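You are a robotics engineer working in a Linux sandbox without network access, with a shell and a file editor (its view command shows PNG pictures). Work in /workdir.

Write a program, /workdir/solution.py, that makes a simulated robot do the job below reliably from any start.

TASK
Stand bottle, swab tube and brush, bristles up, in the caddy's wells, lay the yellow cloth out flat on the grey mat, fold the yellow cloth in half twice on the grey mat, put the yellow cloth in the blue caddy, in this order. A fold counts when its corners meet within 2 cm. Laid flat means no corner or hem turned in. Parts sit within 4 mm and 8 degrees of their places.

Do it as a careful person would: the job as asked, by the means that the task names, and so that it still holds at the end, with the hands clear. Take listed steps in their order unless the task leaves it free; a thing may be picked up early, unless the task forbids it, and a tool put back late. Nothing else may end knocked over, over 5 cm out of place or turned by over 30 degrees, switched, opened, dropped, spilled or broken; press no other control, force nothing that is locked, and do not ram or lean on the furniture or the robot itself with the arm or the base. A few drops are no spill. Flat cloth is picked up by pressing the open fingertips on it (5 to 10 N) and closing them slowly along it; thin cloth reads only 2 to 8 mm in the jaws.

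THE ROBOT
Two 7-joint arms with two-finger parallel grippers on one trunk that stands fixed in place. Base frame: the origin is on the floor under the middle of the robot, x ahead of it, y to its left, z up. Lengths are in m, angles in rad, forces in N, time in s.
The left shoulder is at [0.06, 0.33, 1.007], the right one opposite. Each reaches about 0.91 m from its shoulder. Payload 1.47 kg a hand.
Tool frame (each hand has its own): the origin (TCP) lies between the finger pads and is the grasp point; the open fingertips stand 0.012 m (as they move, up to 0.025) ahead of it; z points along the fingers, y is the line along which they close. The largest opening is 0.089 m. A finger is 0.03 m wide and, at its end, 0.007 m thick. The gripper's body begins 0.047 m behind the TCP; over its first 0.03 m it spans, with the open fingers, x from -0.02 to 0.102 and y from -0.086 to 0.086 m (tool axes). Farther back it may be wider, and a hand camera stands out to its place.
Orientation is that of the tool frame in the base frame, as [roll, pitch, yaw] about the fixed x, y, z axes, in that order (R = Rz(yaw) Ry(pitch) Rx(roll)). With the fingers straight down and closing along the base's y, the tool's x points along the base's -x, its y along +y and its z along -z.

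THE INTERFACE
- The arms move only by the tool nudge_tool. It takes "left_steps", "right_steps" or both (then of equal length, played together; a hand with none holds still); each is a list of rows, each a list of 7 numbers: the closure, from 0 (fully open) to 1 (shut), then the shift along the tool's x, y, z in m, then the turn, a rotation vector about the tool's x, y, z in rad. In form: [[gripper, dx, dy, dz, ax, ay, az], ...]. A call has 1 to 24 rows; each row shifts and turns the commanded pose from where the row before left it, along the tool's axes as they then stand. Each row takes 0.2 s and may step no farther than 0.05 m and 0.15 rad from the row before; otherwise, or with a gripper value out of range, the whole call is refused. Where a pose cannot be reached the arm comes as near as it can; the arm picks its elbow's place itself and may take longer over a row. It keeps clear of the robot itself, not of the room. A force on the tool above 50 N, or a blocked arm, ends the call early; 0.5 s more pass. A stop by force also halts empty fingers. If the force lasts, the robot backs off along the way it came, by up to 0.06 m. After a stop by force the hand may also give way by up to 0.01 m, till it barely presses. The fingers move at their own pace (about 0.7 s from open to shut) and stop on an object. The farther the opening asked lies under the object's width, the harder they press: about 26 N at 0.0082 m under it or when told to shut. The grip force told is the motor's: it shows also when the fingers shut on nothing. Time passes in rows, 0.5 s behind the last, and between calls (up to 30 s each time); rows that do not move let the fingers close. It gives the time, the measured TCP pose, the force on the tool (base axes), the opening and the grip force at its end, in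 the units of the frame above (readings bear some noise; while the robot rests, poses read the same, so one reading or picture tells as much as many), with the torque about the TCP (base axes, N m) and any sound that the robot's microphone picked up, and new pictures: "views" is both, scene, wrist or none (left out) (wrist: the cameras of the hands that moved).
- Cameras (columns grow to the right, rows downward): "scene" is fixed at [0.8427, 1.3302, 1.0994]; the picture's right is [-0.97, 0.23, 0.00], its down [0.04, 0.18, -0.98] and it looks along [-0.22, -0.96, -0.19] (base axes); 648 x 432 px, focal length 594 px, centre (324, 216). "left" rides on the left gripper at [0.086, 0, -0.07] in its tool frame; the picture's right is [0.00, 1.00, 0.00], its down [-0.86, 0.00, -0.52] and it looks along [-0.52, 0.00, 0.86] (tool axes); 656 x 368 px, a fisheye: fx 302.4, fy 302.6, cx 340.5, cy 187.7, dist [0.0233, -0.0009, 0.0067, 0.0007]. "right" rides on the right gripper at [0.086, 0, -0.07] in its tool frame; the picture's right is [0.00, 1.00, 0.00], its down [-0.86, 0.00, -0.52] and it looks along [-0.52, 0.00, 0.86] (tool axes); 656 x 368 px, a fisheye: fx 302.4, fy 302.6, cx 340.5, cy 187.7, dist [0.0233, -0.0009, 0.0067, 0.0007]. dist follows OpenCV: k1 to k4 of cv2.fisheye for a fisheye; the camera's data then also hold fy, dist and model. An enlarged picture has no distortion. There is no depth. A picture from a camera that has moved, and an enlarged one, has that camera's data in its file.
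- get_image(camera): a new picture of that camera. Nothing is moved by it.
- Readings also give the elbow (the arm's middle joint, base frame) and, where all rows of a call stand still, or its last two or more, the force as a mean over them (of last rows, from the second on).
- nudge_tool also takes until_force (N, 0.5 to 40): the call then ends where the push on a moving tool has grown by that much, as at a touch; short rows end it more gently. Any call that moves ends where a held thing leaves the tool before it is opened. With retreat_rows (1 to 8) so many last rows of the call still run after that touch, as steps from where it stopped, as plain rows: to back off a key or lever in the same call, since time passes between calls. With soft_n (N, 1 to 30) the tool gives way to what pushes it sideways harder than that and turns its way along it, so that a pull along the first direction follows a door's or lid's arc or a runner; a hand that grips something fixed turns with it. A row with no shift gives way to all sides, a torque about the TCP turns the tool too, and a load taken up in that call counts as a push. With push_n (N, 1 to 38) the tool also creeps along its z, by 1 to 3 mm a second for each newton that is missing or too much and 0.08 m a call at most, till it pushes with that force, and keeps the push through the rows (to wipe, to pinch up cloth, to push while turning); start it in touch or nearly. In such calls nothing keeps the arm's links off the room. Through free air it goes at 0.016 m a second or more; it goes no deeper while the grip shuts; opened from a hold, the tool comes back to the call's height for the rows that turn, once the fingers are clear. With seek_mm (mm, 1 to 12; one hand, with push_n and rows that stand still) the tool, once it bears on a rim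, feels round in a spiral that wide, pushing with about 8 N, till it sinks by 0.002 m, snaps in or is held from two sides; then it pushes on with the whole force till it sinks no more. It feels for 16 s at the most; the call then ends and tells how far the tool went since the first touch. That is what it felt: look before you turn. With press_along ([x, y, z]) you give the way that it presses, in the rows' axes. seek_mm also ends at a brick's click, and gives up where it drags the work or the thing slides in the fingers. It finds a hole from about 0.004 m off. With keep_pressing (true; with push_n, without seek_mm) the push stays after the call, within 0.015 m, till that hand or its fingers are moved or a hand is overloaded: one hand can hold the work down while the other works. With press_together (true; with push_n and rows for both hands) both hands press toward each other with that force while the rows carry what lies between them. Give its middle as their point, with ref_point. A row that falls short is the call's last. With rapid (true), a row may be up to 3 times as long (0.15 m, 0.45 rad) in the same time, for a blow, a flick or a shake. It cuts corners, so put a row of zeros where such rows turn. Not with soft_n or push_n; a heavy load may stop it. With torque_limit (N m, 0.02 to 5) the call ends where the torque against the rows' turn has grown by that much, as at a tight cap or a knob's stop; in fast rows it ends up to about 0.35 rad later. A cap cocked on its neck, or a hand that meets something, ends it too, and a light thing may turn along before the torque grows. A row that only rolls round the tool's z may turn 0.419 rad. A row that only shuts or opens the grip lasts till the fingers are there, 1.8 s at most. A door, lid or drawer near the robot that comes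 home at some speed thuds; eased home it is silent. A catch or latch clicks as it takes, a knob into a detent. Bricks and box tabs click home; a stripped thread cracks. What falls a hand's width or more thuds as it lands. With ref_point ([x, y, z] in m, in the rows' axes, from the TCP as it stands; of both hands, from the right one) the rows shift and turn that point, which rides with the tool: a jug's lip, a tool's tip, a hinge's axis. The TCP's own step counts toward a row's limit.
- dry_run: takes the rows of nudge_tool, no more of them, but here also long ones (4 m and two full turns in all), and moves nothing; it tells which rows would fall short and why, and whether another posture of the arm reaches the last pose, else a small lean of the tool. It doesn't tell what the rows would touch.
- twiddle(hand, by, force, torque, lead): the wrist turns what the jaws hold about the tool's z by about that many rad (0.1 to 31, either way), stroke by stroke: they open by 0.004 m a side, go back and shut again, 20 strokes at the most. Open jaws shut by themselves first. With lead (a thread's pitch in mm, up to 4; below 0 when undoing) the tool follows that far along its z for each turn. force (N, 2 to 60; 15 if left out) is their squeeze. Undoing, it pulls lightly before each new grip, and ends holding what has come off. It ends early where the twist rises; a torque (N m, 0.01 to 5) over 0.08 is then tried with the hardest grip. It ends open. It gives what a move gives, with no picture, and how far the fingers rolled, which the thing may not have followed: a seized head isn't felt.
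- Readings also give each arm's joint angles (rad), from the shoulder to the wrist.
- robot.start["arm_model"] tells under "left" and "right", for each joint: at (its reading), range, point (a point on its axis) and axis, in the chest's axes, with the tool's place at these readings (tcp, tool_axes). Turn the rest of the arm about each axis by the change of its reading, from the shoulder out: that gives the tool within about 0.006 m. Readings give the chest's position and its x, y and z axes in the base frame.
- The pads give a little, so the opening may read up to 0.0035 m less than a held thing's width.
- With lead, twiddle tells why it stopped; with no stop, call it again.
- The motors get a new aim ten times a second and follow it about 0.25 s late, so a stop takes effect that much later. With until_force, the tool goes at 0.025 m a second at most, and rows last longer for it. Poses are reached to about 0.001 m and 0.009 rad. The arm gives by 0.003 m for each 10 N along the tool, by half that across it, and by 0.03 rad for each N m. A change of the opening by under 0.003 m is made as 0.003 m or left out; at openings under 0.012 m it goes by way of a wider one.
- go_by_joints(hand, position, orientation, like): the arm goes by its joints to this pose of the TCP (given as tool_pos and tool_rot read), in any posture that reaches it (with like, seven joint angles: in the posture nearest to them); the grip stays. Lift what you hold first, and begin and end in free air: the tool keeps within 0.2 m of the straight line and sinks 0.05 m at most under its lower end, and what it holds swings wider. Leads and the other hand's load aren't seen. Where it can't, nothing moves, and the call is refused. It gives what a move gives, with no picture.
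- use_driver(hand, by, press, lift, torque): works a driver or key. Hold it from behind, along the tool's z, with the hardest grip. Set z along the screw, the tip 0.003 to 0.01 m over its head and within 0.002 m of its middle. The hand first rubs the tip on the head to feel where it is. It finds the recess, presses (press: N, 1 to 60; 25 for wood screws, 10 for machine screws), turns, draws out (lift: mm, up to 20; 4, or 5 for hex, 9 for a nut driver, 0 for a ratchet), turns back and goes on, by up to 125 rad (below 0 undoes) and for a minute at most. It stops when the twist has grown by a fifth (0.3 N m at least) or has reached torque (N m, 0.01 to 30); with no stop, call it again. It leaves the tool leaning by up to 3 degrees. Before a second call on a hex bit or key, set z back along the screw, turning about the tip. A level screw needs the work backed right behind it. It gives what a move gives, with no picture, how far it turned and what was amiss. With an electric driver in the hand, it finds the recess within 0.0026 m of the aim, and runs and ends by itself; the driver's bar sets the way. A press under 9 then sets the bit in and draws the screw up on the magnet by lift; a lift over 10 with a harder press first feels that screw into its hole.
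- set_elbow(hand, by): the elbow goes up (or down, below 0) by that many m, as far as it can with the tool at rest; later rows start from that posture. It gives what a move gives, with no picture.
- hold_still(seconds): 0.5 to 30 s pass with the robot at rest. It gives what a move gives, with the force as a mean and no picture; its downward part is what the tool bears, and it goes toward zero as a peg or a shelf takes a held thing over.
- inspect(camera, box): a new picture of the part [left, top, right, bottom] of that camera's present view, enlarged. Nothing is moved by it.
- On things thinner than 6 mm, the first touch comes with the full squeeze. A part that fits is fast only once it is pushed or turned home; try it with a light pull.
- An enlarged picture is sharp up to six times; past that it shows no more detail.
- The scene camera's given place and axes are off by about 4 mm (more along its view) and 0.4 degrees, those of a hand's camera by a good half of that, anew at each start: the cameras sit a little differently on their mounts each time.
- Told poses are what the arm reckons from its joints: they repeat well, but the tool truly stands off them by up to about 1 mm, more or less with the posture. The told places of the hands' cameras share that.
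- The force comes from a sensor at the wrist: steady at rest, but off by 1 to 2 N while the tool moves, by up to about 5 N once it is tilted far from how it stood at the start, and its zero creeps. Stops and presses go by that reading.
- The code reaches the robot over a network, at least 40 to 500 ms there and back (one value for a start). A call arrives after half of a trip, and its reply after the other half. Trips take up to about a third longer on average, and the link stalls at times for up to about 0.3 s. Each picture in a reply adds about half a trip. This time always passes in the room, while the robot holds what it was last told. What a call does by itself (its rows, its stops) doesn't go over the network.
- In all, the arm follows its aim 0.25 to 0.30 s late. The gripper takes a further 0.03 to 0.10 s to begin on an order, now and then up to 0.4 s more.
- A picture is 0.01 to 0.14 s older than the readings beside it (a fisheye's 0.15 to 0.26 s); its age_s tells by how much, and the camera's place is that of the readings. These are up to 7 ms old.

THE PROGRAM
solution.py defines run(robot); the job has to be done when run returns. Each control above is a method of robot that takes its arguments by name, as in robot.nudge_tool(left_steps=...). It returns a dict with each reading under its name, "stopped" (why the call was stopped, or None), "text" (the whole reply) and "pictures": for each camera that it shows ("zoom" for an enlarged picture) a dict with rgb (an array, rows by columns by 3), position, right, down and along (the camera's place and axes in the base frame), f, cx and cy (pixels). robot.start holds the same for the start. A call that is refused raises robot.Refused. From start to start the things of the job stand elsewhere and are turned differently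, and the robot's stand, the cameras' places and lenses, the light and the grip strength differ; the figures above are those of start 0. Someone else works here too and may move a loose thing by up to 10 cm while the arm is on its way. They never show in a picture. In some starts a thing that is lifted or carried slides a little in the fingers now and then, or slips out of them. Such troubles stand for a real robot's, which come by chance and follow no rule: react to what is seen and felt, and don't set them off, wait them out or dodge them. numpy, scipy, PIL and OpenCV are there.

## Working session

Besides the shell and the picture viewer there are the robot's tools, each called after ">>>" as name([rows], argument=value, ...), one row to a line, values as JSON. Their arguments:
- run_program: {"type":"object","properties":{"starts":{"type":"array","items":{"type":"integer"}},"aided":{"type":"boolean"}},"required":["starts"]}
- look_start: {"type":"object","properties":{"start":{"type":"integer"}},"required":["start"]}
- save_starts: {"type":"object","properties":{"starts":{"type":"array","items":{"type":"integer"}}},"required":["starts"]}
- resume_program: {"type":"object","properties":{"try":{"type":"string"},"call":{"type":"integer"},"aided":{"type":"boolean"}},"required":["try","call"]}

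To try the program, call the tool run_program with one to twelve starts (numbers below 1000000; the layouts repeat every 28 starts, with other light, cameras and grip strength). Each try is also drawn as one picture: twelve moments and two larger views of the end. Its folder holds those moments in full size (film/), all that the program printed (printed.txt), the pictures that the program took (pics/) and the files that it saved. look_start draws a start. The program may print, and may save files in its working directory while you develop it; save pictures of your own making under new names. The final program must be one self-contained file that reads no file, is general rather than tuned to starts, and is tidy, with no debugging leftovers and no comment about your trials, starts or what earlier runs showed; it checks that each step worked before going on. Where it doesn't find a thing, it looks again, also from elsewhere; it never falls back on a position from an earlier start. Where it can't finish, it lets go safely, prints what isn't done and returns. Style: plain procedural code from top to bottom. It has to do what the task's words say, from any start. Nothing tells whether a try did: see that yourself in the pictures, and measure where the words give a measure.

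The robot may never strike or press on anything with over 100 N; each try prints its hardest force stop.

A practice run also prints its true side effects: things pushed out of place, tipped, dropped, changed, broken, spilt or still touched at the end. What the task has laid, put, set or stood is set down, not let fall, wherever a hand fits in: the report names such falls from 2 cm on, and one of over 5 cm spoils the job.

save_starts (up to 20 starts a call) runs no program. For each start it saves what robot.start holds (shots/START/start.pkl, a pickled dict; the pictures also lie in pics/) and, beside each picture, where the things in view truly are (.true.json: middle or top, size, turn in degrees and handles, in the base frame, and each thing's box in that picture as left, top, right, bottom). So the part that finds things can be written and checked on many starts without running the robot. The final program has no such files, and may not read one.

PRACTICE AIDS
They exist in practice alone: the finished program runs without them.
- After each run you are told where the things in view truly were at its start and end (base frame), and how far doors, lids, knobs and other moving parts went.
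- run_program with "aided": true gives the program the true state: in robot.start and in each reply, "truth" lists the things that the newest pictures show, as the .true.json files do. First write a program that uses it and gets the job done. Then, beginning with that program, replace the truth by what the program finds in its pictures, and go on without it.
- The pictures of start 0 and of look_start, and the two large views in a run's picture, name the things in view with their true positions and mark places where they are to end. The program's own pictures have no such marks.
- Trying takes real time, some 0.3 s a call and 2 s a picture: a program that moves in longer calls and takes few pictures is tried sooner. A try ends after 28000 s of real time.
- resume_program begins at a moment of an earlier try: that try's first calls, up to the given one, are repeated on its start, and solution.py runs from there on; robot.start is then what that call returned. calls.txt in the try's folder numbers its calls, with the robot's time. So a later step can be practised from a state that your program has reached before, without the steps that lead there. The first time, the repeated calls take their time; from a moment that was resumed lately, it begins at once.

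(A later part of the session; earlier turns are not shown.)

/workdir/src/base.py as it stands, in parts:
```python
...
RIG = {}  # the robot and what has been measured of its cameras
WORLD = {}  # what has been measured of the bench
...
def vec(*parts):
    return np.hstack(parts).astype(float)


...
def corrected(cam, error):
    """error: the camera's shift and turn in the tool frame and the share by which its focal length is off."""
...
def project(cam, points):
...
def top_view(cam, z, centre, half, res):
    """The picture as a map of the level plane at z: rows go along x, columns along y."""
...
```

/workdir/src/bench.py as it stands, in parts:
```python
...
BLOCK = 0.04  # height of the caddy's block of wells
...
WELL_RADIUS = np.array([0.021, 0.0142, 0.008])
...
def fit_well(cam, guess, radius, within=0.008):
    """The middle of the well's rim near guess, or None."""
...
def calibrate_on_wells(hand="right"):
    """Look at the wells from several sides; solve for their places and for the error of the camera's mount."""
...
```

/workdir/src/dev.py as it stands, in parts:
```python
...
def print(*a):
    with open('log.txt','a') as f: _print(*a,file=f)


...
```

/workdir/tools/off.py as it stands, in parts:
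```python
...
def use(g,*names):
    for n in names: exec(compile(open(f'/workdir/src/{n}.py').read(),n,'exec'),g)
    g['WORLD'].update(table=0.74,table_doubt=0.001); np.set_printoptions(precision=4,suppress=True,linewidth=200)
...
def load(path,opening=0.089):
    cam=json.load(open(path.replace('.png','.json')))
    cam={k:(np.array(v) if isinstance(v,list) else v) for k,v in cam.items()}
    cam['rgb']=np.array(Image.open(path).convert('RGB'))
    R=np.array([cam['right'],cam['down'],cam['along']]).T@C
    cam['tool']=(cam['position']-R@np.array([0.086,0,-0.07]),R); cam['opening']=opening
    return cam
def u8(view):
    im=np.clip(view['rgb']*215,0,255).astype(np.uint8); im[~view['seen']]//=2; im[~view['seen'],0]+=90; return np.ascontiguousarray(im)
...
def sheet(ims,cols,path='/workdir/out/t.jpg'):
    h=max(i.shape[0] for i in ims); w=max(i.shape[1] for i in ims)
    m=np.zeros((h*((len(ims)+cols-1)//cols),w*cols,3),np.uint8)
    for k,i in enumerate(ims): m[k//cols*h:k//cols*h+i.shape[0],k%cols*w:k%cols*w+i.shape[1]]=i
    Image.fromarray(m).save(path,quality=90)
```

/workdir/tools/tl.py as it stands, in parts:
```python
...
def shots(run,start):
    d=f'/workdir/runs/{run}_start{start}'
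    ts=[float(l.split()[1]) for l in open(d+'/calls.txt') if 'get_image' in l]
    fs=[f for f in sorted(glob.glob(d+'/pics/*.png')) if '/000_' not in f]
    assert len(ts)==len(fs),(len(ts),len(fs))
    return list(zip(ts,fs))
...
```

```bash
cd /workdir && cat > /tmp/a.py <<'E'
import sys; sys.path.insert(0,'/workdir/tools')
from off import *
from tl import shots
np.set_printoptions(precision=3,suppress=True,linewidth=200)
for s,t0,t1 in ((1016,163,743),(1024,177,500),(1017,216,366),(1013,193,270)):
    for t,f in shots('093',s):
        if t0<=t<=t1:
            c=load(f)
            if c['along'][2]>-0.75: print(s,t,f.split('/')[-1],c['position'],c['along'])
E
python3 /tmp/a.py; awk '$2>205 && $2<300' runs/093_start1024/calls.txt | tr '\n' ';'; echo; awk '$2>690' runs/093_start1016/calls.txt | tr '\n' ';'; echo; sed -n 1,60p tools/off.py; grep -n -A40 "^def fit_well" src/bench.py; grep -h "^well 2" runs/0[5-9]*/printed.txt | tail -40
```

```text
1016 223.5 143_right.png [ 0.553 -0.242  0.976] [ 0.788 -0.338 -0.515]
1016 276.1 170_right.png [ 0.554 -0.242  0.976] [ 0.783 -0.341 -0.519]
1016 328.2 196_right.png [ 0.557 -0.243  0.975] [ 0.789 -0.33  -0.518]
1016 382.3 224_right.png [ 0.554 -0.243  0.975] [ 0.787 -0.332 -0.519]
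1016 464.3 267_right.png [ 0.554 -0.243  0.975] [ 0.788 -0.335 -0.516]
1016 515.5 292_right.png [ 0.556 -0.243  0.976] [ 0.789 -0.331 -0.517]
1016 566.8 317_right.png [ 0.553 -0.241  0.976] [ 0.786 -0.34  -0.516]
1016 617.3 341_right.png [ 0.556 -0.244  0.975] [ 0.791 -0.331 -0.514]
1016 670.9 366_right.png [ 0.555 -0.242  0.975] [ 0.789 -0.337 -0.514]
1016 721.6 390_right.png [ 0.554 -0.242  0.975] [ 0.789 -0.333 -0.515]
1024 245.8 144_right.png [ 0.555 -0.243  0.977] [ 0.788 -0.328 -0.521]
1024 303.3 170_right.png [ 0.555 -0.241  0.976] [ 0.789 -0.33  -0.517]
1024 404.4 216_right.png [ 0.556 -0.242  0.976] [ 0.791 -0.329 -0.516]
1024 463.9 242_right.png [ 0.553 -0.241  0.977] [ 0.791 -0.339 -0.51 ]
1017 349.9 211_right.png [ 0.557 -0.242  0.976] [ 0.785 -0.338 -0.519]
1013 254.9 162_right.png [ 0.554 -0.277  0.976] [ 0.763 -0.389 -0.516]
97 205.9 s nudge_tool;98 208.1 s nudge_tool;99 210.0 s nudge_tool;100 211.6 s nudge_tool;101 214.9 s nudge_tool;102 218.2 s nudge_tool;103 218.7 s get_image;104 222.3 s nudge_tool;105 222.8 s get_image;106 225.5 s nudge_tool;107 227.2 s nudge_tool;108 228.9 s nudge_tool;109 230.8 s nudge_tool;110 232.1 s nudge_tool;111 237.4 s nudge_tool;112 241.4 s nudge_tool;113 245.4 s nudge_tool;114 245.8 s get_image;115 250.0 s nudge_tool;116 253.9 s nudge_tool;117 259.3 s nudge_tool;118 261.8 s nudge_tool;119 263.8 s nudge_tool;120 265.4 s nudge_tool;121 268.9 s nudge_tool;122 270.2 s go_by_joints;123 272.5 s nudge_tool;124 272.9 s get_image;125 275.8 s nudge_tool;126 276.2 s get_image;127 279.8 s nudge_tool;128 280.2 s get_image;129 283.0 s nudge_tool;130 284.6 s nudge_tool;131 286.3 s nudge_tool;132 288.2 s nudge_tool;133 289.5 s nudge_tool;134 294.9 s nudge_tool;135 298.9 s nudge_tool;
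325 692.0 s nudge_tool;326 693.0 s go_by_joints;327 695.1 s nudge_tool;328 695.3 s get_image;329 697.7 s nudge_tool;330 697.8 s get_image;331 701.1 s nudge_tool;332 701.2 s get_image;333 703.6 s nudge_tool;334 704.9 s nudge_tool;335 706.4 s nudge_tool;336 707.9 s nudge_tool;337 708.9 s nudge_tool;338 714.1 s nudge_tool;339 717.8 s nudge_tool;340 721.5 s nudge_tool;341 721.6 s get_image;342 725.5 s nudge_tool;343 729.2 s nudge_tool;344 730.5 s nudge_tool;345 734.0 s nudge_tool;346 736.3 s go_by_joints;347 737.2 s go_by_joints;348 740.1 s nudge_tool;349 740.2 s get_image;350 742.8 s nudge_tool;
# offline access to the program's functions and to saved pictures
import json,glob,numpy as np,cv2,os
from PIL import Image
from scipy.spatial.transform import Rotation as Rot
def use(g,*names):
    for n in names: exec(compile(open(f'/workdir/src/{n}.py').read(),n,'exec'),g)
    g['WORLD'].update(table=0.74,table_doubt=0.001); np.set_printoptions(precision=4,suppress=True,linewidth=200)
C=np.array([[0,1,0],[-0.8567,0,-0.5158],[-0.5158,0,0.8567]])
def load(path,opening=0.089):
    cam=json.load(open(path.replace('.png','.json')))
    cam={k:(np.array(v) if isinstance(v,list) else v) for k,v in cam.items()}
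    cam['rgb']=np.array(Image.open(path).convert('RGB'))
    R=np.array([cam['right'],cam['down'],cam['along']]).T@C
    cam['tool']=(cam['position']-R@np.array([0.086,0,-0.07]),R); cam['opening']=opening
    return cam
def u8(view):
    im=np.clip(view['rgb']*215,0,255).astype(np.uint8); im[~view['seen']]//=2; im[~view['seen'],0]+=90; return np.ascontiguousarray(im)
def px(view,xy):
    r,c=(np.asarray(xy)[:2]-view['origin'])/view['res']; return int(round(c)),int(round(r))
def sheet(ims,cols,path='/workdir/out/t.jpg'):
    h=max(i.shape[0] for i in ims); w=max(i.shape[1] for i in ims)
    m=np.zeros((h*((len(ims)+cols-1)//cols),w*cols,3),np.uint8)
    for k,i in enumerate(ims): m[k//cols*h:k//cols*h+i.shape[0],k%cols*w:k%cols*w+i.shape[1]]=i
    Image.fromarray(m).save(path,quality=90)
49:def fit_well(cam, guess, radius, within=0.008):
50-    """The middle of the well's rim near guess, or None."""
51-    view = top_view(cam, guess[2], guess, radius + within + 0.006, 0.00025)
52-    shade = blue_shade(view)
53-    offsets = np.arange(-within, within, 0.0006)
54-    grid = guess[:2] + np.dstack(np.meshgrid(offsets, offsets)).reshape(-1, 2)
55-    start = vec(grid[np.argmax(rim_contrast(view, shade, grid, radius))], radius) * 1000
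56-    found = optimize.minimize(lambda v: -rim_contrast(view, shade, v[:2] / 1000, v[2] / 1000), start, method="Nelder-Mead",
57-                              options={"initial_simplex": start + np.vstack([np.zeros(3), 0.5 * np.eye(3)]), "xatol": 0.02})
58-    ring = found.x[:2] / 1000 + (radius + 0.002) * toward(np.linspace(0, 6.2, 32)).T
59-    if -found.fun < 0.15 or abs(found.x[2] / 1000 - radius) > 0.0025 or sample(view, coloured(view, "blue"), ring).mean() < 0.8:
60-        return None
61-    return vec(found.x[:2] / 1000, guess[2])
62-
63-
64-def survey_poses(hand):
65-    """Wide views of the bench, the hand's own half first."""
66-    side = 1 if hand == "left" else -1
67-    for x, y, turn in ((0.61, 0.3, 0), (0.54, 0.16, 0), (0.70, 0.42, 0), (0.62, 0.05, -0.5), (0.56, 0.48, 0.3)):
68-        yield vec(x, 0.12 + side * y), 0.37, side * turn
69-
70-
71-def find_caddy(hand="right"):
72-    for xy, height, heading in survey_poses(hand):
73-        wells = spot_wells(look(hand, xy, height, heading))
74-        if wells is not None:
75-            return wells
76-    raise Trouble("the caddy was not found")
77-
78-
79-def calibrate_on_wells(hand="right"):
80-    """Look at the wells from several sides; solve for their places and for the error of the camera's mount."""
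81-    for _ in range(3):
82-        wells = find_caddy(hand)
83-        sights = []
84-        for k, height, turn in ((1, 0.27, 0.0), (0, 0.2, -0.95), (1, 0.19, 0.0), (2, 0.2, 0.95)):
85-            cam = look(hand, wells[k], height, outward(hand, wells[k]) + turn)
86-            found = [fit_well(cam, wells[j], WELL_RADIUS[j], 0.012) for j in range(3)]
87-            sights += [(cam, j, project(cam, found[j])) for j in range(3) if found[j] is not None]
88-        if len(sights) < 9:
89-            continue
```

```bash
cd /workdir && sed -n 95,183p src/base.py; ls runs/093_start1016/film runs/093_start1024/film
```

```text
# ---------------------------------------------------------------- motion

def call(name, **args):
    reply = getattr(RIG["robot"], name)(**args)
    NOW.update(reply)
    return reply


def report(text):
    print(f"{NOW['time']:5.0f} s: {text}")


def pose(hand):
    return vec(NOW[hand + "_tool_pos"]), Rot.from_euler("xyz", NOW[hand + "_tool_rot"]).as_matrix()


def width(hand):
    return NOW[hand + "_gripper_width"]


def play(rows, **options):
    """Play rows for one or both hands; returns why they were stopped, or None."""
    total = len(next(iter(rows.values())))
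    size = int(np.ceil(total / np.ceil(total / 24)))
    for k in range(0, total, size):
        part = {h + "_steps": np.array(rows[h][k:k + size], float).tolist() for h in rows}
        if call("nudge_tool", **part, **options)["stopped"]:
            break
    return NOW["stopped"]


def move(paths, step=0.045, turn=0.14, rest=0, **options):
    """Follow paths, hand -> [(position, axes), ...]; two hands pass their n-th poses together."""
    at = {h: pose(h) for h in paths}
    rows = {h: [] for h in paths}
    for k in range(max(len(path) for path in paths.values())):
        goal = {h: path[min(k, len(path) - 1)] for h, path in paths.items()}
        spin = {h: Rot.from_matrix(at[h][1].T @ goal[h][1]).as_rotvec() for h in paths}
        n = int(max(max(norm(goal[h][0] - at[h][0]) / step, norm(spin[h]) / turn) for h in paths)) + 1
        for h in paths:
            p, R = at[h]
            for _ in range(n):
                rows[h].append([GRIP[h], *(R.T @ (goal[h][0] - p) / n), *(spin[h] / n)])
                R = R @ rotv(spin[h] / n)
            at[h] = goal[h]
    for h in paths:
        rows[h] += [[GRIP[h], 0, 0, 0, 0, 0, 0]] * rest
    return play(rows, **options)


def go(hand, p, R=None, **options):
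    return move({hand: [(p, pose(hand)[1] if R is None else R)]}, **options)


def shift(hand, by, **options):
    return go(hand, pose(hand)[0] + by, **options)


def jaws(hands, to, rows=1, **options):
    """Bring the closure of one hand, or of several, to a value in so many rows."""
    steps = {}
    for h in [hands] if isinstance(hands, str) else hands:
        steps[h] = [[g, 0, 0, 0, 0, 0, 0] for g in np.linspace(GRIP[h], to, rows + 1)[1:]]
        GRIP[h] = to
    return play(steps, **options)


def within_reach(hand, p, R):
    """p, drawn toward the shoulder as far as the arm needs."""
    p = vec(p)
    while spare_reach(hand, p, R) < 0.012 and norm((p - SHOULDER[hand])[:2]) > 0.3:
        p[:2] -= 0.004 * toward(outward(hand, p))
    return p


def twist(hand, p, R):
    """How far the camera's side is turned from pointing away from the shoulder."""
    return wrap(bearing(np.cross(UP, R[:, 1])) - outward(hand, p))


def unwind(hand, p, R, wrist=None):
    """Go to a pose by the joints, the elbow up and the wrist's joints near the given angles, or else untwisted."""
    like = [-SIGN[hand] * outward(hand, p), 0.1, 0.0, 2.0, *(wrist or (0.0, 0.8, SIGN[hand] * twist(hand, p, R)))]
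    try:
        call("go_by_joints", hand=hand, position=p.tolist(), orientation=Rot.from_matrix(R).as_euler("xyz").tolist(), like=like)
    except RIG["robot"].Refused as why:
        print('   refused', why)  # DEV
        go(hand, p, R)

runs/093_start1016/film:
00_0s.png
01_27s.png
02_68s.png
03_94s.png
04_133s.png
05_170s.png
06_241s.png
07_304s.png
08_426s.png
09_530s.png
10_692s.png
11_743s.png

runs/093_start1024/film:
00_0s.png
01_28s.png
02_65s.png
03_91s.png
04_135s.png
05_174s.png
06_245s.png
07_311s.png
08_430s.png
09_534s.png
10_700s.png
11_772s.png
```

```bash
cd /workdir && sed -n 1,48p src/bench.py; cat > /tmp/b.py <<'E'
import sys; sys.path.insert(0,'/workdir/tools')
from off import *
use(globals(),'base','bench')
ims=[];z=[]
for s,f,y in ((1016,'143',-0.2575),(1024,'144',-0.2575),(1017,'211',-0.258),(1013,'162',-0.3065)):
    c=load(f'/workdir/runs/093_start{s}/pics/{f}_right.png',0.014)
    g=vec(0.783,y,0.74+BLOCK)
    im=c['rgb'].copy(); u=project(c,g); 
    ims.append(im)
    v=top_view(c,g[2],g,0.06,0.0004); z.append(u8(v))
    print(s,u,fit_well(c,g,WELL_RADIUS[2]))
    ims[-1][:300,:300]=z[-1][:300,:300] if False else ims[-1][:300,:300]
    ims[-1]=np.hstack([im,np.vstack([z[-1],np.zeros((368-z[-1].shape[0],z[-1].shape[1],3),np.uint8)])])
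sheet(ims,2)
E
python3 /tmp/b.py
```

```text
# ---------------------------------------------------------------- the caddy and the mat

BLOCK = 0.04  # height of the caddy's block of wells
WELL_AT = np.array([0.0695, 0.0, -0.06])  # bottle, tube and brush well along that block
WELL_RADIUS = np.array([0.021, 0.0142, 0.008])
TRAY_BACK = 0.136  # from the row of wells to the middle of the tray
CADDY = (0.272, 0.216)
MAT = 0.356
BENCH = (np.array([0.74, 0.1]), np.array([0.3, 0.66]))  # middle and half size of the region searched


def rim_contrast(view, shade, middles, radius):
    """How much darker the picture gets across circles about middles; poor if any side lacks the step."""
    ring = toward(np.linspace(0, 2 * np.pi, 48, endpoint=False)).T
    gap = max(0.0008, 1.2 * view["res"])
    outer, inner = (middles[..., None, :] + (radius + d) * ring for d in (gap, -gap))
    step = np.clip(sample(view, shade, outer) - sample(view, shade, inner), -0.3, 0.45)
    return (step * (sample(view, view["seen"], outer) > 0.5)).mean(-1)


def blue_shade(view):
    return cv2.GaussianBlur(np.log(view["rgb"][..., 2] + 0.03), (0, 0), 0.0003 / view["res"])


def spot_wells(cam):
    """Search a wide view for the row of wells; returns their rough places with the rim's height, or None."""
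    best = (0.1, None)
    for z in WORLD["table"] + BLOCK + np.array([0, -0.02, 0.02]):
        wide = top_view(cam, z, *BENCH, 0.003)
        for patch in patches(wide, coloured(wide, "blue"), 0.015)[:2]:
            middle = places(wide, patch).mean(0)
            view = top_view(cam, z, middle, 0.2, 0.001)
            shade = blue_shade(view)
            inside = ndimage.binary_erosion(ndimage.binary_fill_holes(coloured(view, "blue")), iterations=8)
            fit = np.full((3, *inside.shape), -0.3, np.float32)
            for k in range(3):
                fit[k][inside] = rim_contrast(view, shade, places(view, inside), WELL_RADIUS[k])
            near = ndimage.maximum_filter(fit, (1, 5, 5))
            peaks = (fit[1] == near[1]) & (fit[1] > 0.06)
            ways = toward(np.linspace(0, 2 * np.pi, 240, endpoint=False)).T
            for xy in places(view, peaks):
                score = np.min([sample(view, near[k], xy + WELL_AT[k] * ways) for k in range(3)], 0)
                if score.max() > best[0]:
                    way = unit(ways[score > 0.98 * score.max()].mean(0))
                    best = (score.max(), np.array([vec(xy + at * way, z) for at in WELL_AT]))
    return best[1]


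1016 [261.8225 244.4595] [ 0.7862 -0.2573  0.78  ]
1024 [264.7165 245.0504] [ 0.7874 -0.2536  0.78  ]
1017 [263.6279 245.7885] [ 0.7863 -0.2575  0.78  ]
1013 [262.0447 244.5212] [ 0.7807 -0.3079  0.78  ]
```

View /workdir/out/t.jpg

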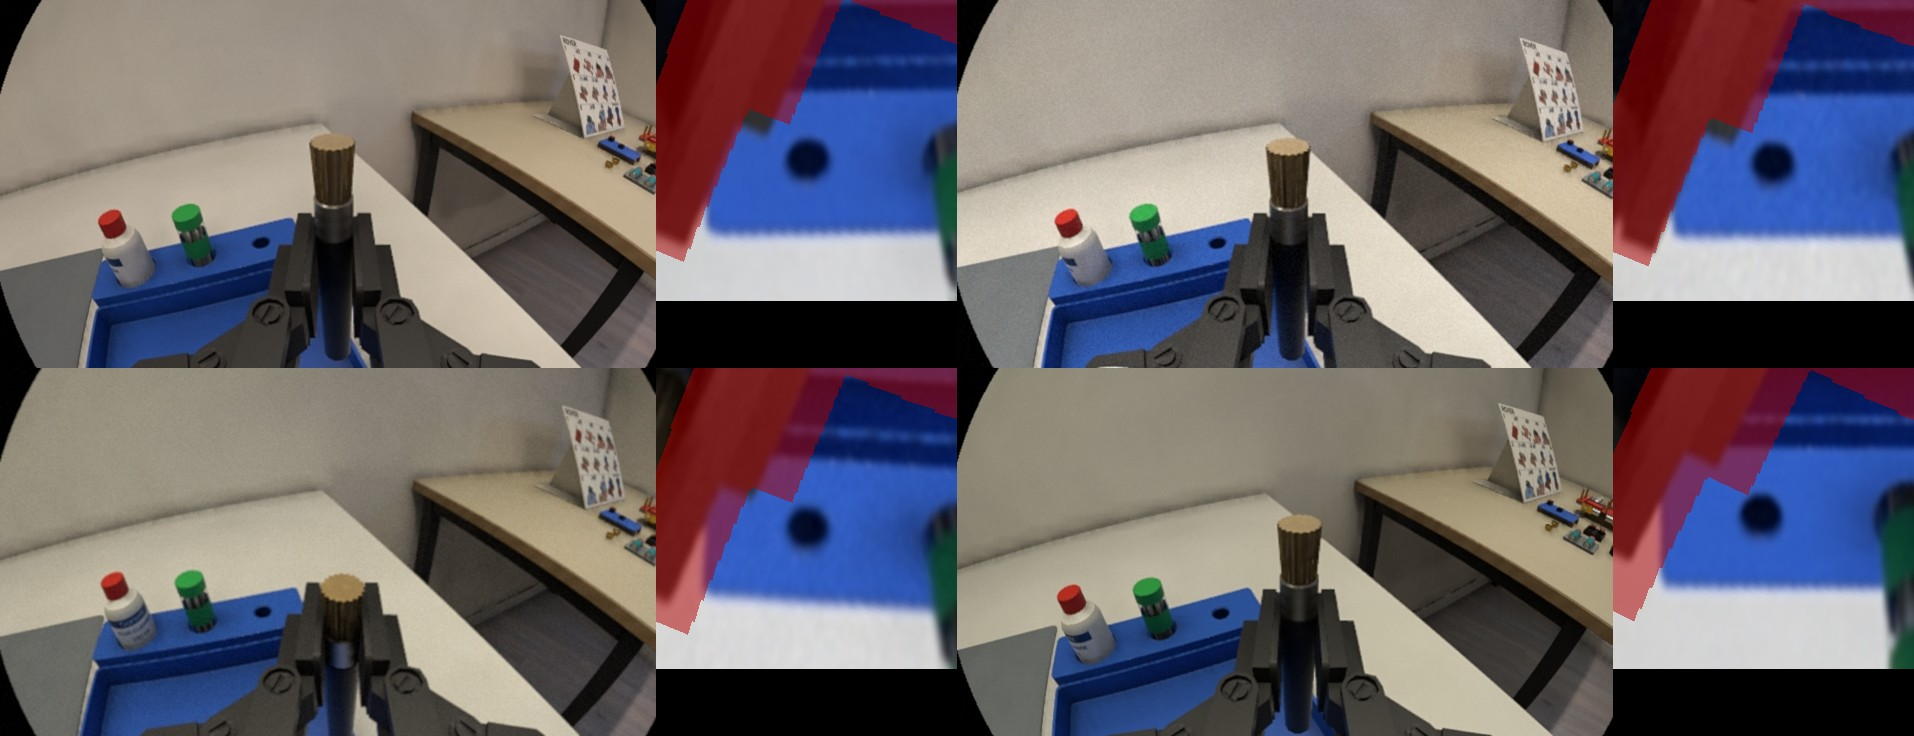

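```bash
cd /workdir && sed -n 79,186p src/bench.py; cat > /tmp/c.py <<'E'
import sys; sys.path.insert(0,'/workdir/tools')
from off import *
from tl import shots
use(globals(),'base','bench')
for s,tt in ((1016,(223.5,276.1,328.2)),(1024,(245.8,303.3,404.4)),(1017,(349.9,)),(1013,(254.9,)),(1014,()),(1018,()),(1020,()),(1022,()),(1023,()),(1015,()),(1019,())):
    S=shots('093',s); RIG.update(right=np.zeros(7),left=np.zeros(7)); WORLD.update(table=0.74,table_doubt=0.0005)
    it=iter([f for t,f in S if t>15])
    def look(hand,*a,**k):
        return corrected(load(next(it)),RIG[hand])
    calibrate_on_wells()
    print(s,RIG['right']*1000,WORLD['wells'][2])
    for t,f in S:
        c=load(f,0.014)
        if c['along'][2]>-0.75:
            cc=corrected(c,RIG['right']); g=WORLD['wells'][2]
            print('   ',t,fit_well(cc,g,WELL_RADIUS[2]),fit_well(cc,g,WELL_RADIUS[2],0.014),fit_well(c,g,WELL_RADIUS[2],0.014))
            if t>420: break
E
python3 /tmp/c.py 2>&1 | cut -c1-200
```

```text
def calibrate_on_wells(hand="right"):
    """Look at the wells from several sides; solve for their places and for the error of the camera's mount."""
    for _ in range(3):
        wells = find_caddy(hand)
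        sights = []
        for k, height, turn in ((1, 0.27, 0.0), (0, 0.2, -0.95), (1, 0.19, 0.0), (2, 0.2, 0.95)):
            cam = look(hand, wells[k], height, outward(hand, wells[k]) + turn)
            found = [fit_well(cam, wells[j], WELL_RADIUS[j], 0.012) for j in range(3)]
            sights += [(cam, j, project(cam, found[j])) for j in range(3) if found[j] is not None]
        if len(sights) < 9:
            continue
        spread = vec([0.003] * 3, [0.005] * 3, 0.01)

        def misfit(v):
            points = np.column_stack([v[7:13].reshape(3, 2), np.full(3, v[13])])
            pixels = [project(corrected(cam, v[:7] * spread), points[j]) - uv for cam, j, uv in sights]
            return vec(*pixels, 0.5 * v[:7], (v[13] - WORLD["table"] - BLOCK) / WORLD["table_doubt"])

        found = optimize.least_squares(misfit, vec(np.zeros(7), wells[:, :2].ravel(), wells[0, 2]), loss="soft_l1", x_scale="jac")
        if np.percentile(np.abs(found.fun), 85) < 2:
            RIG[hand] = found.x[:7] * spread
            WORLD["wells"] = np.column_stack([found.x[7:13].reshape(3, 2), np.full(3, found.x[13])])
            print("calib", RIG[hand], WORLD["wells"], np.abs(found.fun).max(), len(sights))  # DEV
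            return
    raise Trouble("the caddy's wells could not be measured")


def tray():
    """The middle of the caddy's tray and the direction from there to the wells."""
    wells = WORLD["wells"][:, :2]
    row = unit(wells[0] - wells[2])
    ahead = vec(row[1], -row[0])
    return wells[1] + 0.0075 * row - TRAY_BACK * ahead, ahead


def find_wells_again(hand="right"):
    """Place the wells anew by the caddy's outline, which shows also when they are filled."""
    middle, ahead = tray()
    for xy, height, heading in [(middle + 0.02 * ahead, 0.37, 0.0), *survey_poses(hand)]:
        view = top_view(look(hand, xy, height, heading), WORLD["table"] + 0.03, *BENCH, 0.0015)
        for patch in patches(view, opened(view, coloured(view, "blue"), 0.003), 0.02):
            middle, way, length, breadth = box_of(places(view, patch))
            print('caddy box', middle, way, length, breadth)  # DEV
            if abs(length - CADDY[0]) < 0.02 and abs(breadth - CADDY[1]) < 0.02:
                ahead = way * np.sign(way @ ahead)
                WORLD["wells"][:, :2] = middle + (TRAY_BACK - 0.028) * ahead + np.outer(WELL_AT - 0.0075, [-ahead[1], ahead[0]])
                return
    raise Trouble("the caddy was not found")


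def fit_mat(cam):
    """Middle and turn of the grey mat, from the darker square on the white bench; None if it is not in view."""
    view = top_view(cam, WORLD["table"] + 0.002, *BENCH, 0.002)
    _, sat, val = cv2.split(cv2.cvtColor(view["rgb"], cv2.COLOR_RGB2HSV))
    shade = cv2.GaussianBlur(np.log(val + 0.03), (0, 0), 0.7)
    plain = view["seen"] & (sat < 0.25)
    along = np.linspace(-0.46, 0.46, 24) * MAT

    def edges(v, gap):
        middle, turn = v[..., None, :2], v[..., None, 2]
        steps = []
        for k in range(4):
            n = np.stack([np.cos(turn + k * np.pi / 2), np.sin(turn + k * np.pi / 2)], -1)
            line = middle + along[:, None] * (n[..., ::-1] * [-1, 1])
            outer, inner = line + (MAT / 2 + gap) * n, line + (MAT / 2 - gap) * n
            usable = (sample(view, plain, outer) > 0.9) & (sample(view, plain, inner) > 0.9)
            steps.append((np.clip(sample(view, shade, outer) - sample(view, shade, inner), -0.2, 0.35) * usable).mean(-1))
        return np.array(steps)

    axes = [np.arange(m - h + 0.15, m + h - 0.15, 0.012) for m, h in zip(*BENCH)] + [np.arange(-0.75, 0.8, 0.075)]
    grid = np.stack(np.meshgrid(*axes), -1).reshape(-1, 3)
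    v = grid[np.argmax(edges(grid, 0.012).sum(0))]
    for gap, size in ((0.008, 0.003), (0.004, 0.001)):
        grid = v + size * np.stack(np.meshgrid(*[np.arange(-4, 5)] * 3), -1).reshape(-1, 3) * [1, 1, 4]
        score = edges(grid, gap).sum(0)
        v = grid[score > 0.99 * score.max()].mean(0)
    return v if np.sort(edges(v, 0.005))[1] > 0.1 else None


def find_mat(hand="right"):
    """Find the mat, and the bench's near edge beside it."""
    for xy, height, heading in [(vec(0.68, 0.04), 0.38, 0.0), *survey_poses(hand)]:
        cam = look(hand, xy, height, heading)
        mat = fit_mat(cam)
        if mat is not None:
            view = top_view(cam, WORLD["table"], mat, 0.35, 0.003)
            white = patches(view, view["seen"] & (view["rgb"].min(2) > 0.72), 0.002)
            WORLD.update(mat=mat, edge=min([mat[0] - MAT / 2] + [np.percentile(places(view, m)[:, 0], 0.5) for m in white[:2]]))
            return
    raise Trouble("the grey mat was not found")


def on_mat(x, y):
    """The base-frame place of a point given from the mat's middle, along the mat's sides."""
    mat = WORLD["mat"]
    return mat[:2] + x * toward(mat[2]) + y * toward(mat[2] + np.pi / 2)


def feel_height(hand, xy):
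    """Touch the bare mat at xy with a fingertip; returns the height of its top."""
    GRIP[hand] = closure(0.022)
    R = lean(outward(hand, xy), 0)
    travel(hand, vec(xy, WORLD["table"] + 0.06), R)
    if not shift(hand, -0.07 * UP, step=0.005, until_force=4):
        raise Trouble("the mat was not felt where it was seen")
    z = pose(hand)[0][2] - tip_ahead(width(hand))
    shift(hand, 0.05 * UP)
    return z
calib [-0.0004  0.0032 -0.0004 -0.     -0.0072  0.0007  0.012 ] [[ 0.783  -0.1297  0.78  ]
 [ 0.7833 -0.1986  0.78  ]
 [ 0.7837 -0.2579  0.78  ]] 0.7226184744726356 11
1016 [-0.4398  3.2384 -0.4085 -0.0268 -7.2262  0.7387 11.9925] [ 0.7837 -0.2579  0.78  ]
    223.5 [ 0.7821 -0.2602  0.78  ] [ 0.7821 -0.2602  0.78  ] [ 0.7862 -0.2574  0.78  ]
    276.1 [ 0.7822 -0.2597  0.78  ] [ 0.7822 -0.2597  0.78  ] [ 0.786  -0.2566  0.78  ]
    328.2 None None [ 0.7859 -0.2564  0.78  ]
    382.3 [ 0.7827 -0.2597  0.78  ] [ 0.7827 -0.2597  0.78  ] [ 0.7858 -0.2564  0.78  ]
    464.3 [ 0.7815 -0.2595  0.78  ] [ 0.7815 -0.2595  0.78  ] [ 0.7859 -0.257   0.78  ]
calib [-0.0015  0.0038 -0.0018  0.0023  0.0024 -0.0095  0.0005] [[ 0.7827 -0.1283  0.78  ]
 [ 0.7833 -0.1981  0.78  ]
 [ 0.7839 -0.2584  0.78  ]] 1.2849365738031793 11
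1024 [-1.4822  3.7576 -1.7868  2.3238  2.3518 -9.4962  0.4875] [ 0.7839 -0.2584  0.78  ]
    245.8 None None [ 0.7873 -0.2536  0.78  ]
    303.3 None None [ 0.7871 -0.253   0.78  ]
    404.4 None None [ 0.787  -0.2532  0.78  ]
    463.9 None None [ 0.7874 -0.2534  0.78  ]
calib [-0.0008 -0.0012 -0.0011 -0.0043 -0.003  -0.0011  0.0021] [[ 0.7842 -0.1284  0.78  ]
 [ 0.7838 -0.1979  0.78  ]
 [ 0.7835 -0.2583  0.78  ]] 0.9670545050595365 11
1017 [-0.8337 -1.1734 -1.101  -4.3335 -2.9936 -1.1328  2.0878] [ 0.7835 -0.2583  0.78  ]
    105.4 None None None
    124.3 [ 0.7826 -0.2575  0.78  ] [ 0.7826 -0.2575  0.78  ] [ 0.7858 -0.2586  0.78  ]
    349.9 [ 0.7836 -0.2569  0.78  ] [ 0.7836 -0.2569  0.78  ] [ 0.7863 -0.2573  0.78  ]
calib [ 0.0021 -0.0017 -0.0004 -0.0068 -0.0021 -0.002   0.0066] [[ 0.7835 -0.1784  0.78  ]
 [ 0.783  -0.2481  0.78  ]
 [ 0.7828 -0.3076  0.78  ]] 1.0994579953647872 11
1013 [ 2.0965 -1.6727 -0.4241 -6.785  -2.1348 -2.0007  6.6387] [ 0.7828 -0.3076  0.78  ]
    254.9 [ 0.7824 -0.3088  0.78  ] [ 0.7824 -0.3088  0.78  ] [ 0.7807 -0.3076  0.78  ]
calib [ 0.0003  0.0019  0.0003 -0.0035 -0.0039 -0.0087  0.0093] [[ 0.7834 -0.1786  0.78  ]
 [ 0.7837 -0.2475  0.78  ]
 [ 0.784  -0.3066  0.78  ]] 0.8696132245196248 11
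1014 [ 0.3029  1.9496  0.3119 -3.5266 -3.9157 -8.6961  9.2674] [ 0.784  -0.3066  0.78  ]
    238.2 [ 0.7821 -0.3076  0.78  ] [ 0.7821 -0.3076  0.78  ] [ 0.7853 -0.3035  0.78  ]
calib [-0.0004  0.0016  0.0009 -0.0052  0.0006  0.0001  0.0028] [[ 0.7829 -0.1779  0.78  ]
 [ 0.7829 -0.2474  0.78  ]
 [ 0.7828 -0.3072  0.78  ]] 0.5197613197290336 11
1018 [-0.3793  1.5662  0.8584 -5.1976  0.6327  0.1062  2.8497] [ 0.7828 -0.3072  0.78  ]
    244.9 [ 0.7816 -0.307   0.78  ] [ 0.7816 -0.307   0.78  ] [ 0.7817 -0.3037  0.78  ]
calib [ 0.0009  0.0001 -0.0028  0.001  -0.0047  0.0014 -0.0018] [[ 0.7823 -0.1783  0.78  ]
 [ 0.7826 -0.2488  0.78  ]
 [ 0.783  -0.3097  0.78  ]] 1.0419801108421325 11
1020 [ 0.8565  0.1    -2.8336  0.971  -4.6756  1.3514 -1.7839] [ 0.783  -0.3097  0.78  ]
    262.2 [ 0.7851 -0.3016  0.78  ] [ 0.7851 -0.3016  0.78  ] [ 0.7876 -0.3045  0.78  ]
calib [ 0.0038 -0.0005 -0.0024 -0.0063  0.0003  0.0011 -0.0051] [[ 0.7843 -0.1785  0.78  ]
 [ 0.7838 -0.2486  0.78  ]
 [ 0.7834 -0.3087  0.78  ]] 0.910874309036501 11
1022 [ 3.8074 -0.456  -2.384  -6.319   0.2568  1.0973 -5.1372] [ 0.7834 -0.3087  0.78  ]
    180.2 None None None
    200.1 [ 0.7826 -0.3101  0.78  ] [ 0.7826 -0.3101  0.78  ] [ 0.7807 -0.3078  0.78  ]
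    273.4 [ 0.7837 -0.309   0.78  ] [ 0.7837 -0.309   0.78  ] [ 0.7813 -0.3084  0.78  ]
calib [ 0.0015 -0.0002 -0.0035  0.0023  0.0021 -0.0075  0.0039] [[ 0.7826 -0.1778  0.78  ]
 [ 0.783  -0.2476  0.78  ]
 [ 0.7833 -0.3077  0.78  ]] 1.2792564251282386 11
1023 [ 1.5362 -0.1579 -3.4929  2.3055  2.1409 -7.4513  3.9081] [ 0.7833 -0.3077  0.78  ]
    214.2 [ 0.7834 -0.3064  0.78  ] [ 0.7834 -0.3064  0.78  ] [ 0.7846 -0.307   0.78  ]
calib [ 0.0012  0.0024 -0.004  -0.0025  0.0013  0.0095 -0.0022] [[ 0.7833 -0.1794  0.78  ]
 [ 0.7828 -0.249   0.78  ]
 [ 0.7826 -0.3089  0.78  ]] 0.9512367444271891 11
1015 [ 1.1975  2.3982 -4.006  -2.457   1.2869  9.5124 -2.2198] [ 0.7826 -0.3089  0.78  ]
    136.9 None None None
    181.4 None None None
    200.3 [ 0.7843 -0.3087  0.78  ] [ 0.7843 -0.3087  0.78  ] [ 0.7859 -0.3069  0.78  ]
    329.4 [ 0.7856 -0.3078  0.78  ] [ 0.7856 -0.3078  0.78  ] [ 0.7866 -0.3084  0.78  ]
calib [-0.0035 -0.0003  0.0038  0.0053 -0.0007  0.004   0.0162] [[ 0.782  -0.1788  0.78  ]
 [ 0.7821 -0.2482  0.78  ]
 [ 0.7821 -0.3081  0.78  ]] 0.9094955090821486 11
1019 [-3.4769 -0.3112  3.834   5.2508 -0.733   4.0132 16.2404] [ 0.7821 -0.3081  0.78  ]
    239.3 [ 0.783  -0.3078  0.78  ] [ 0.783  -0.3078  0.78  ] [ 0.7818 -0.3074  0.78  ]
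```

```bash
cd /workdir && python3 tools/tl.py 10 0.3 0.0032 093:1019:255:1140:1.12 && cp out/t.jpg out/t1019.jpg && python3 tools/tl.py 10 0.3 0.0032 093:1015:344:1710:1.12 && cp out/t.jpg out/t1015.jpg
```

```text
(no output)
```

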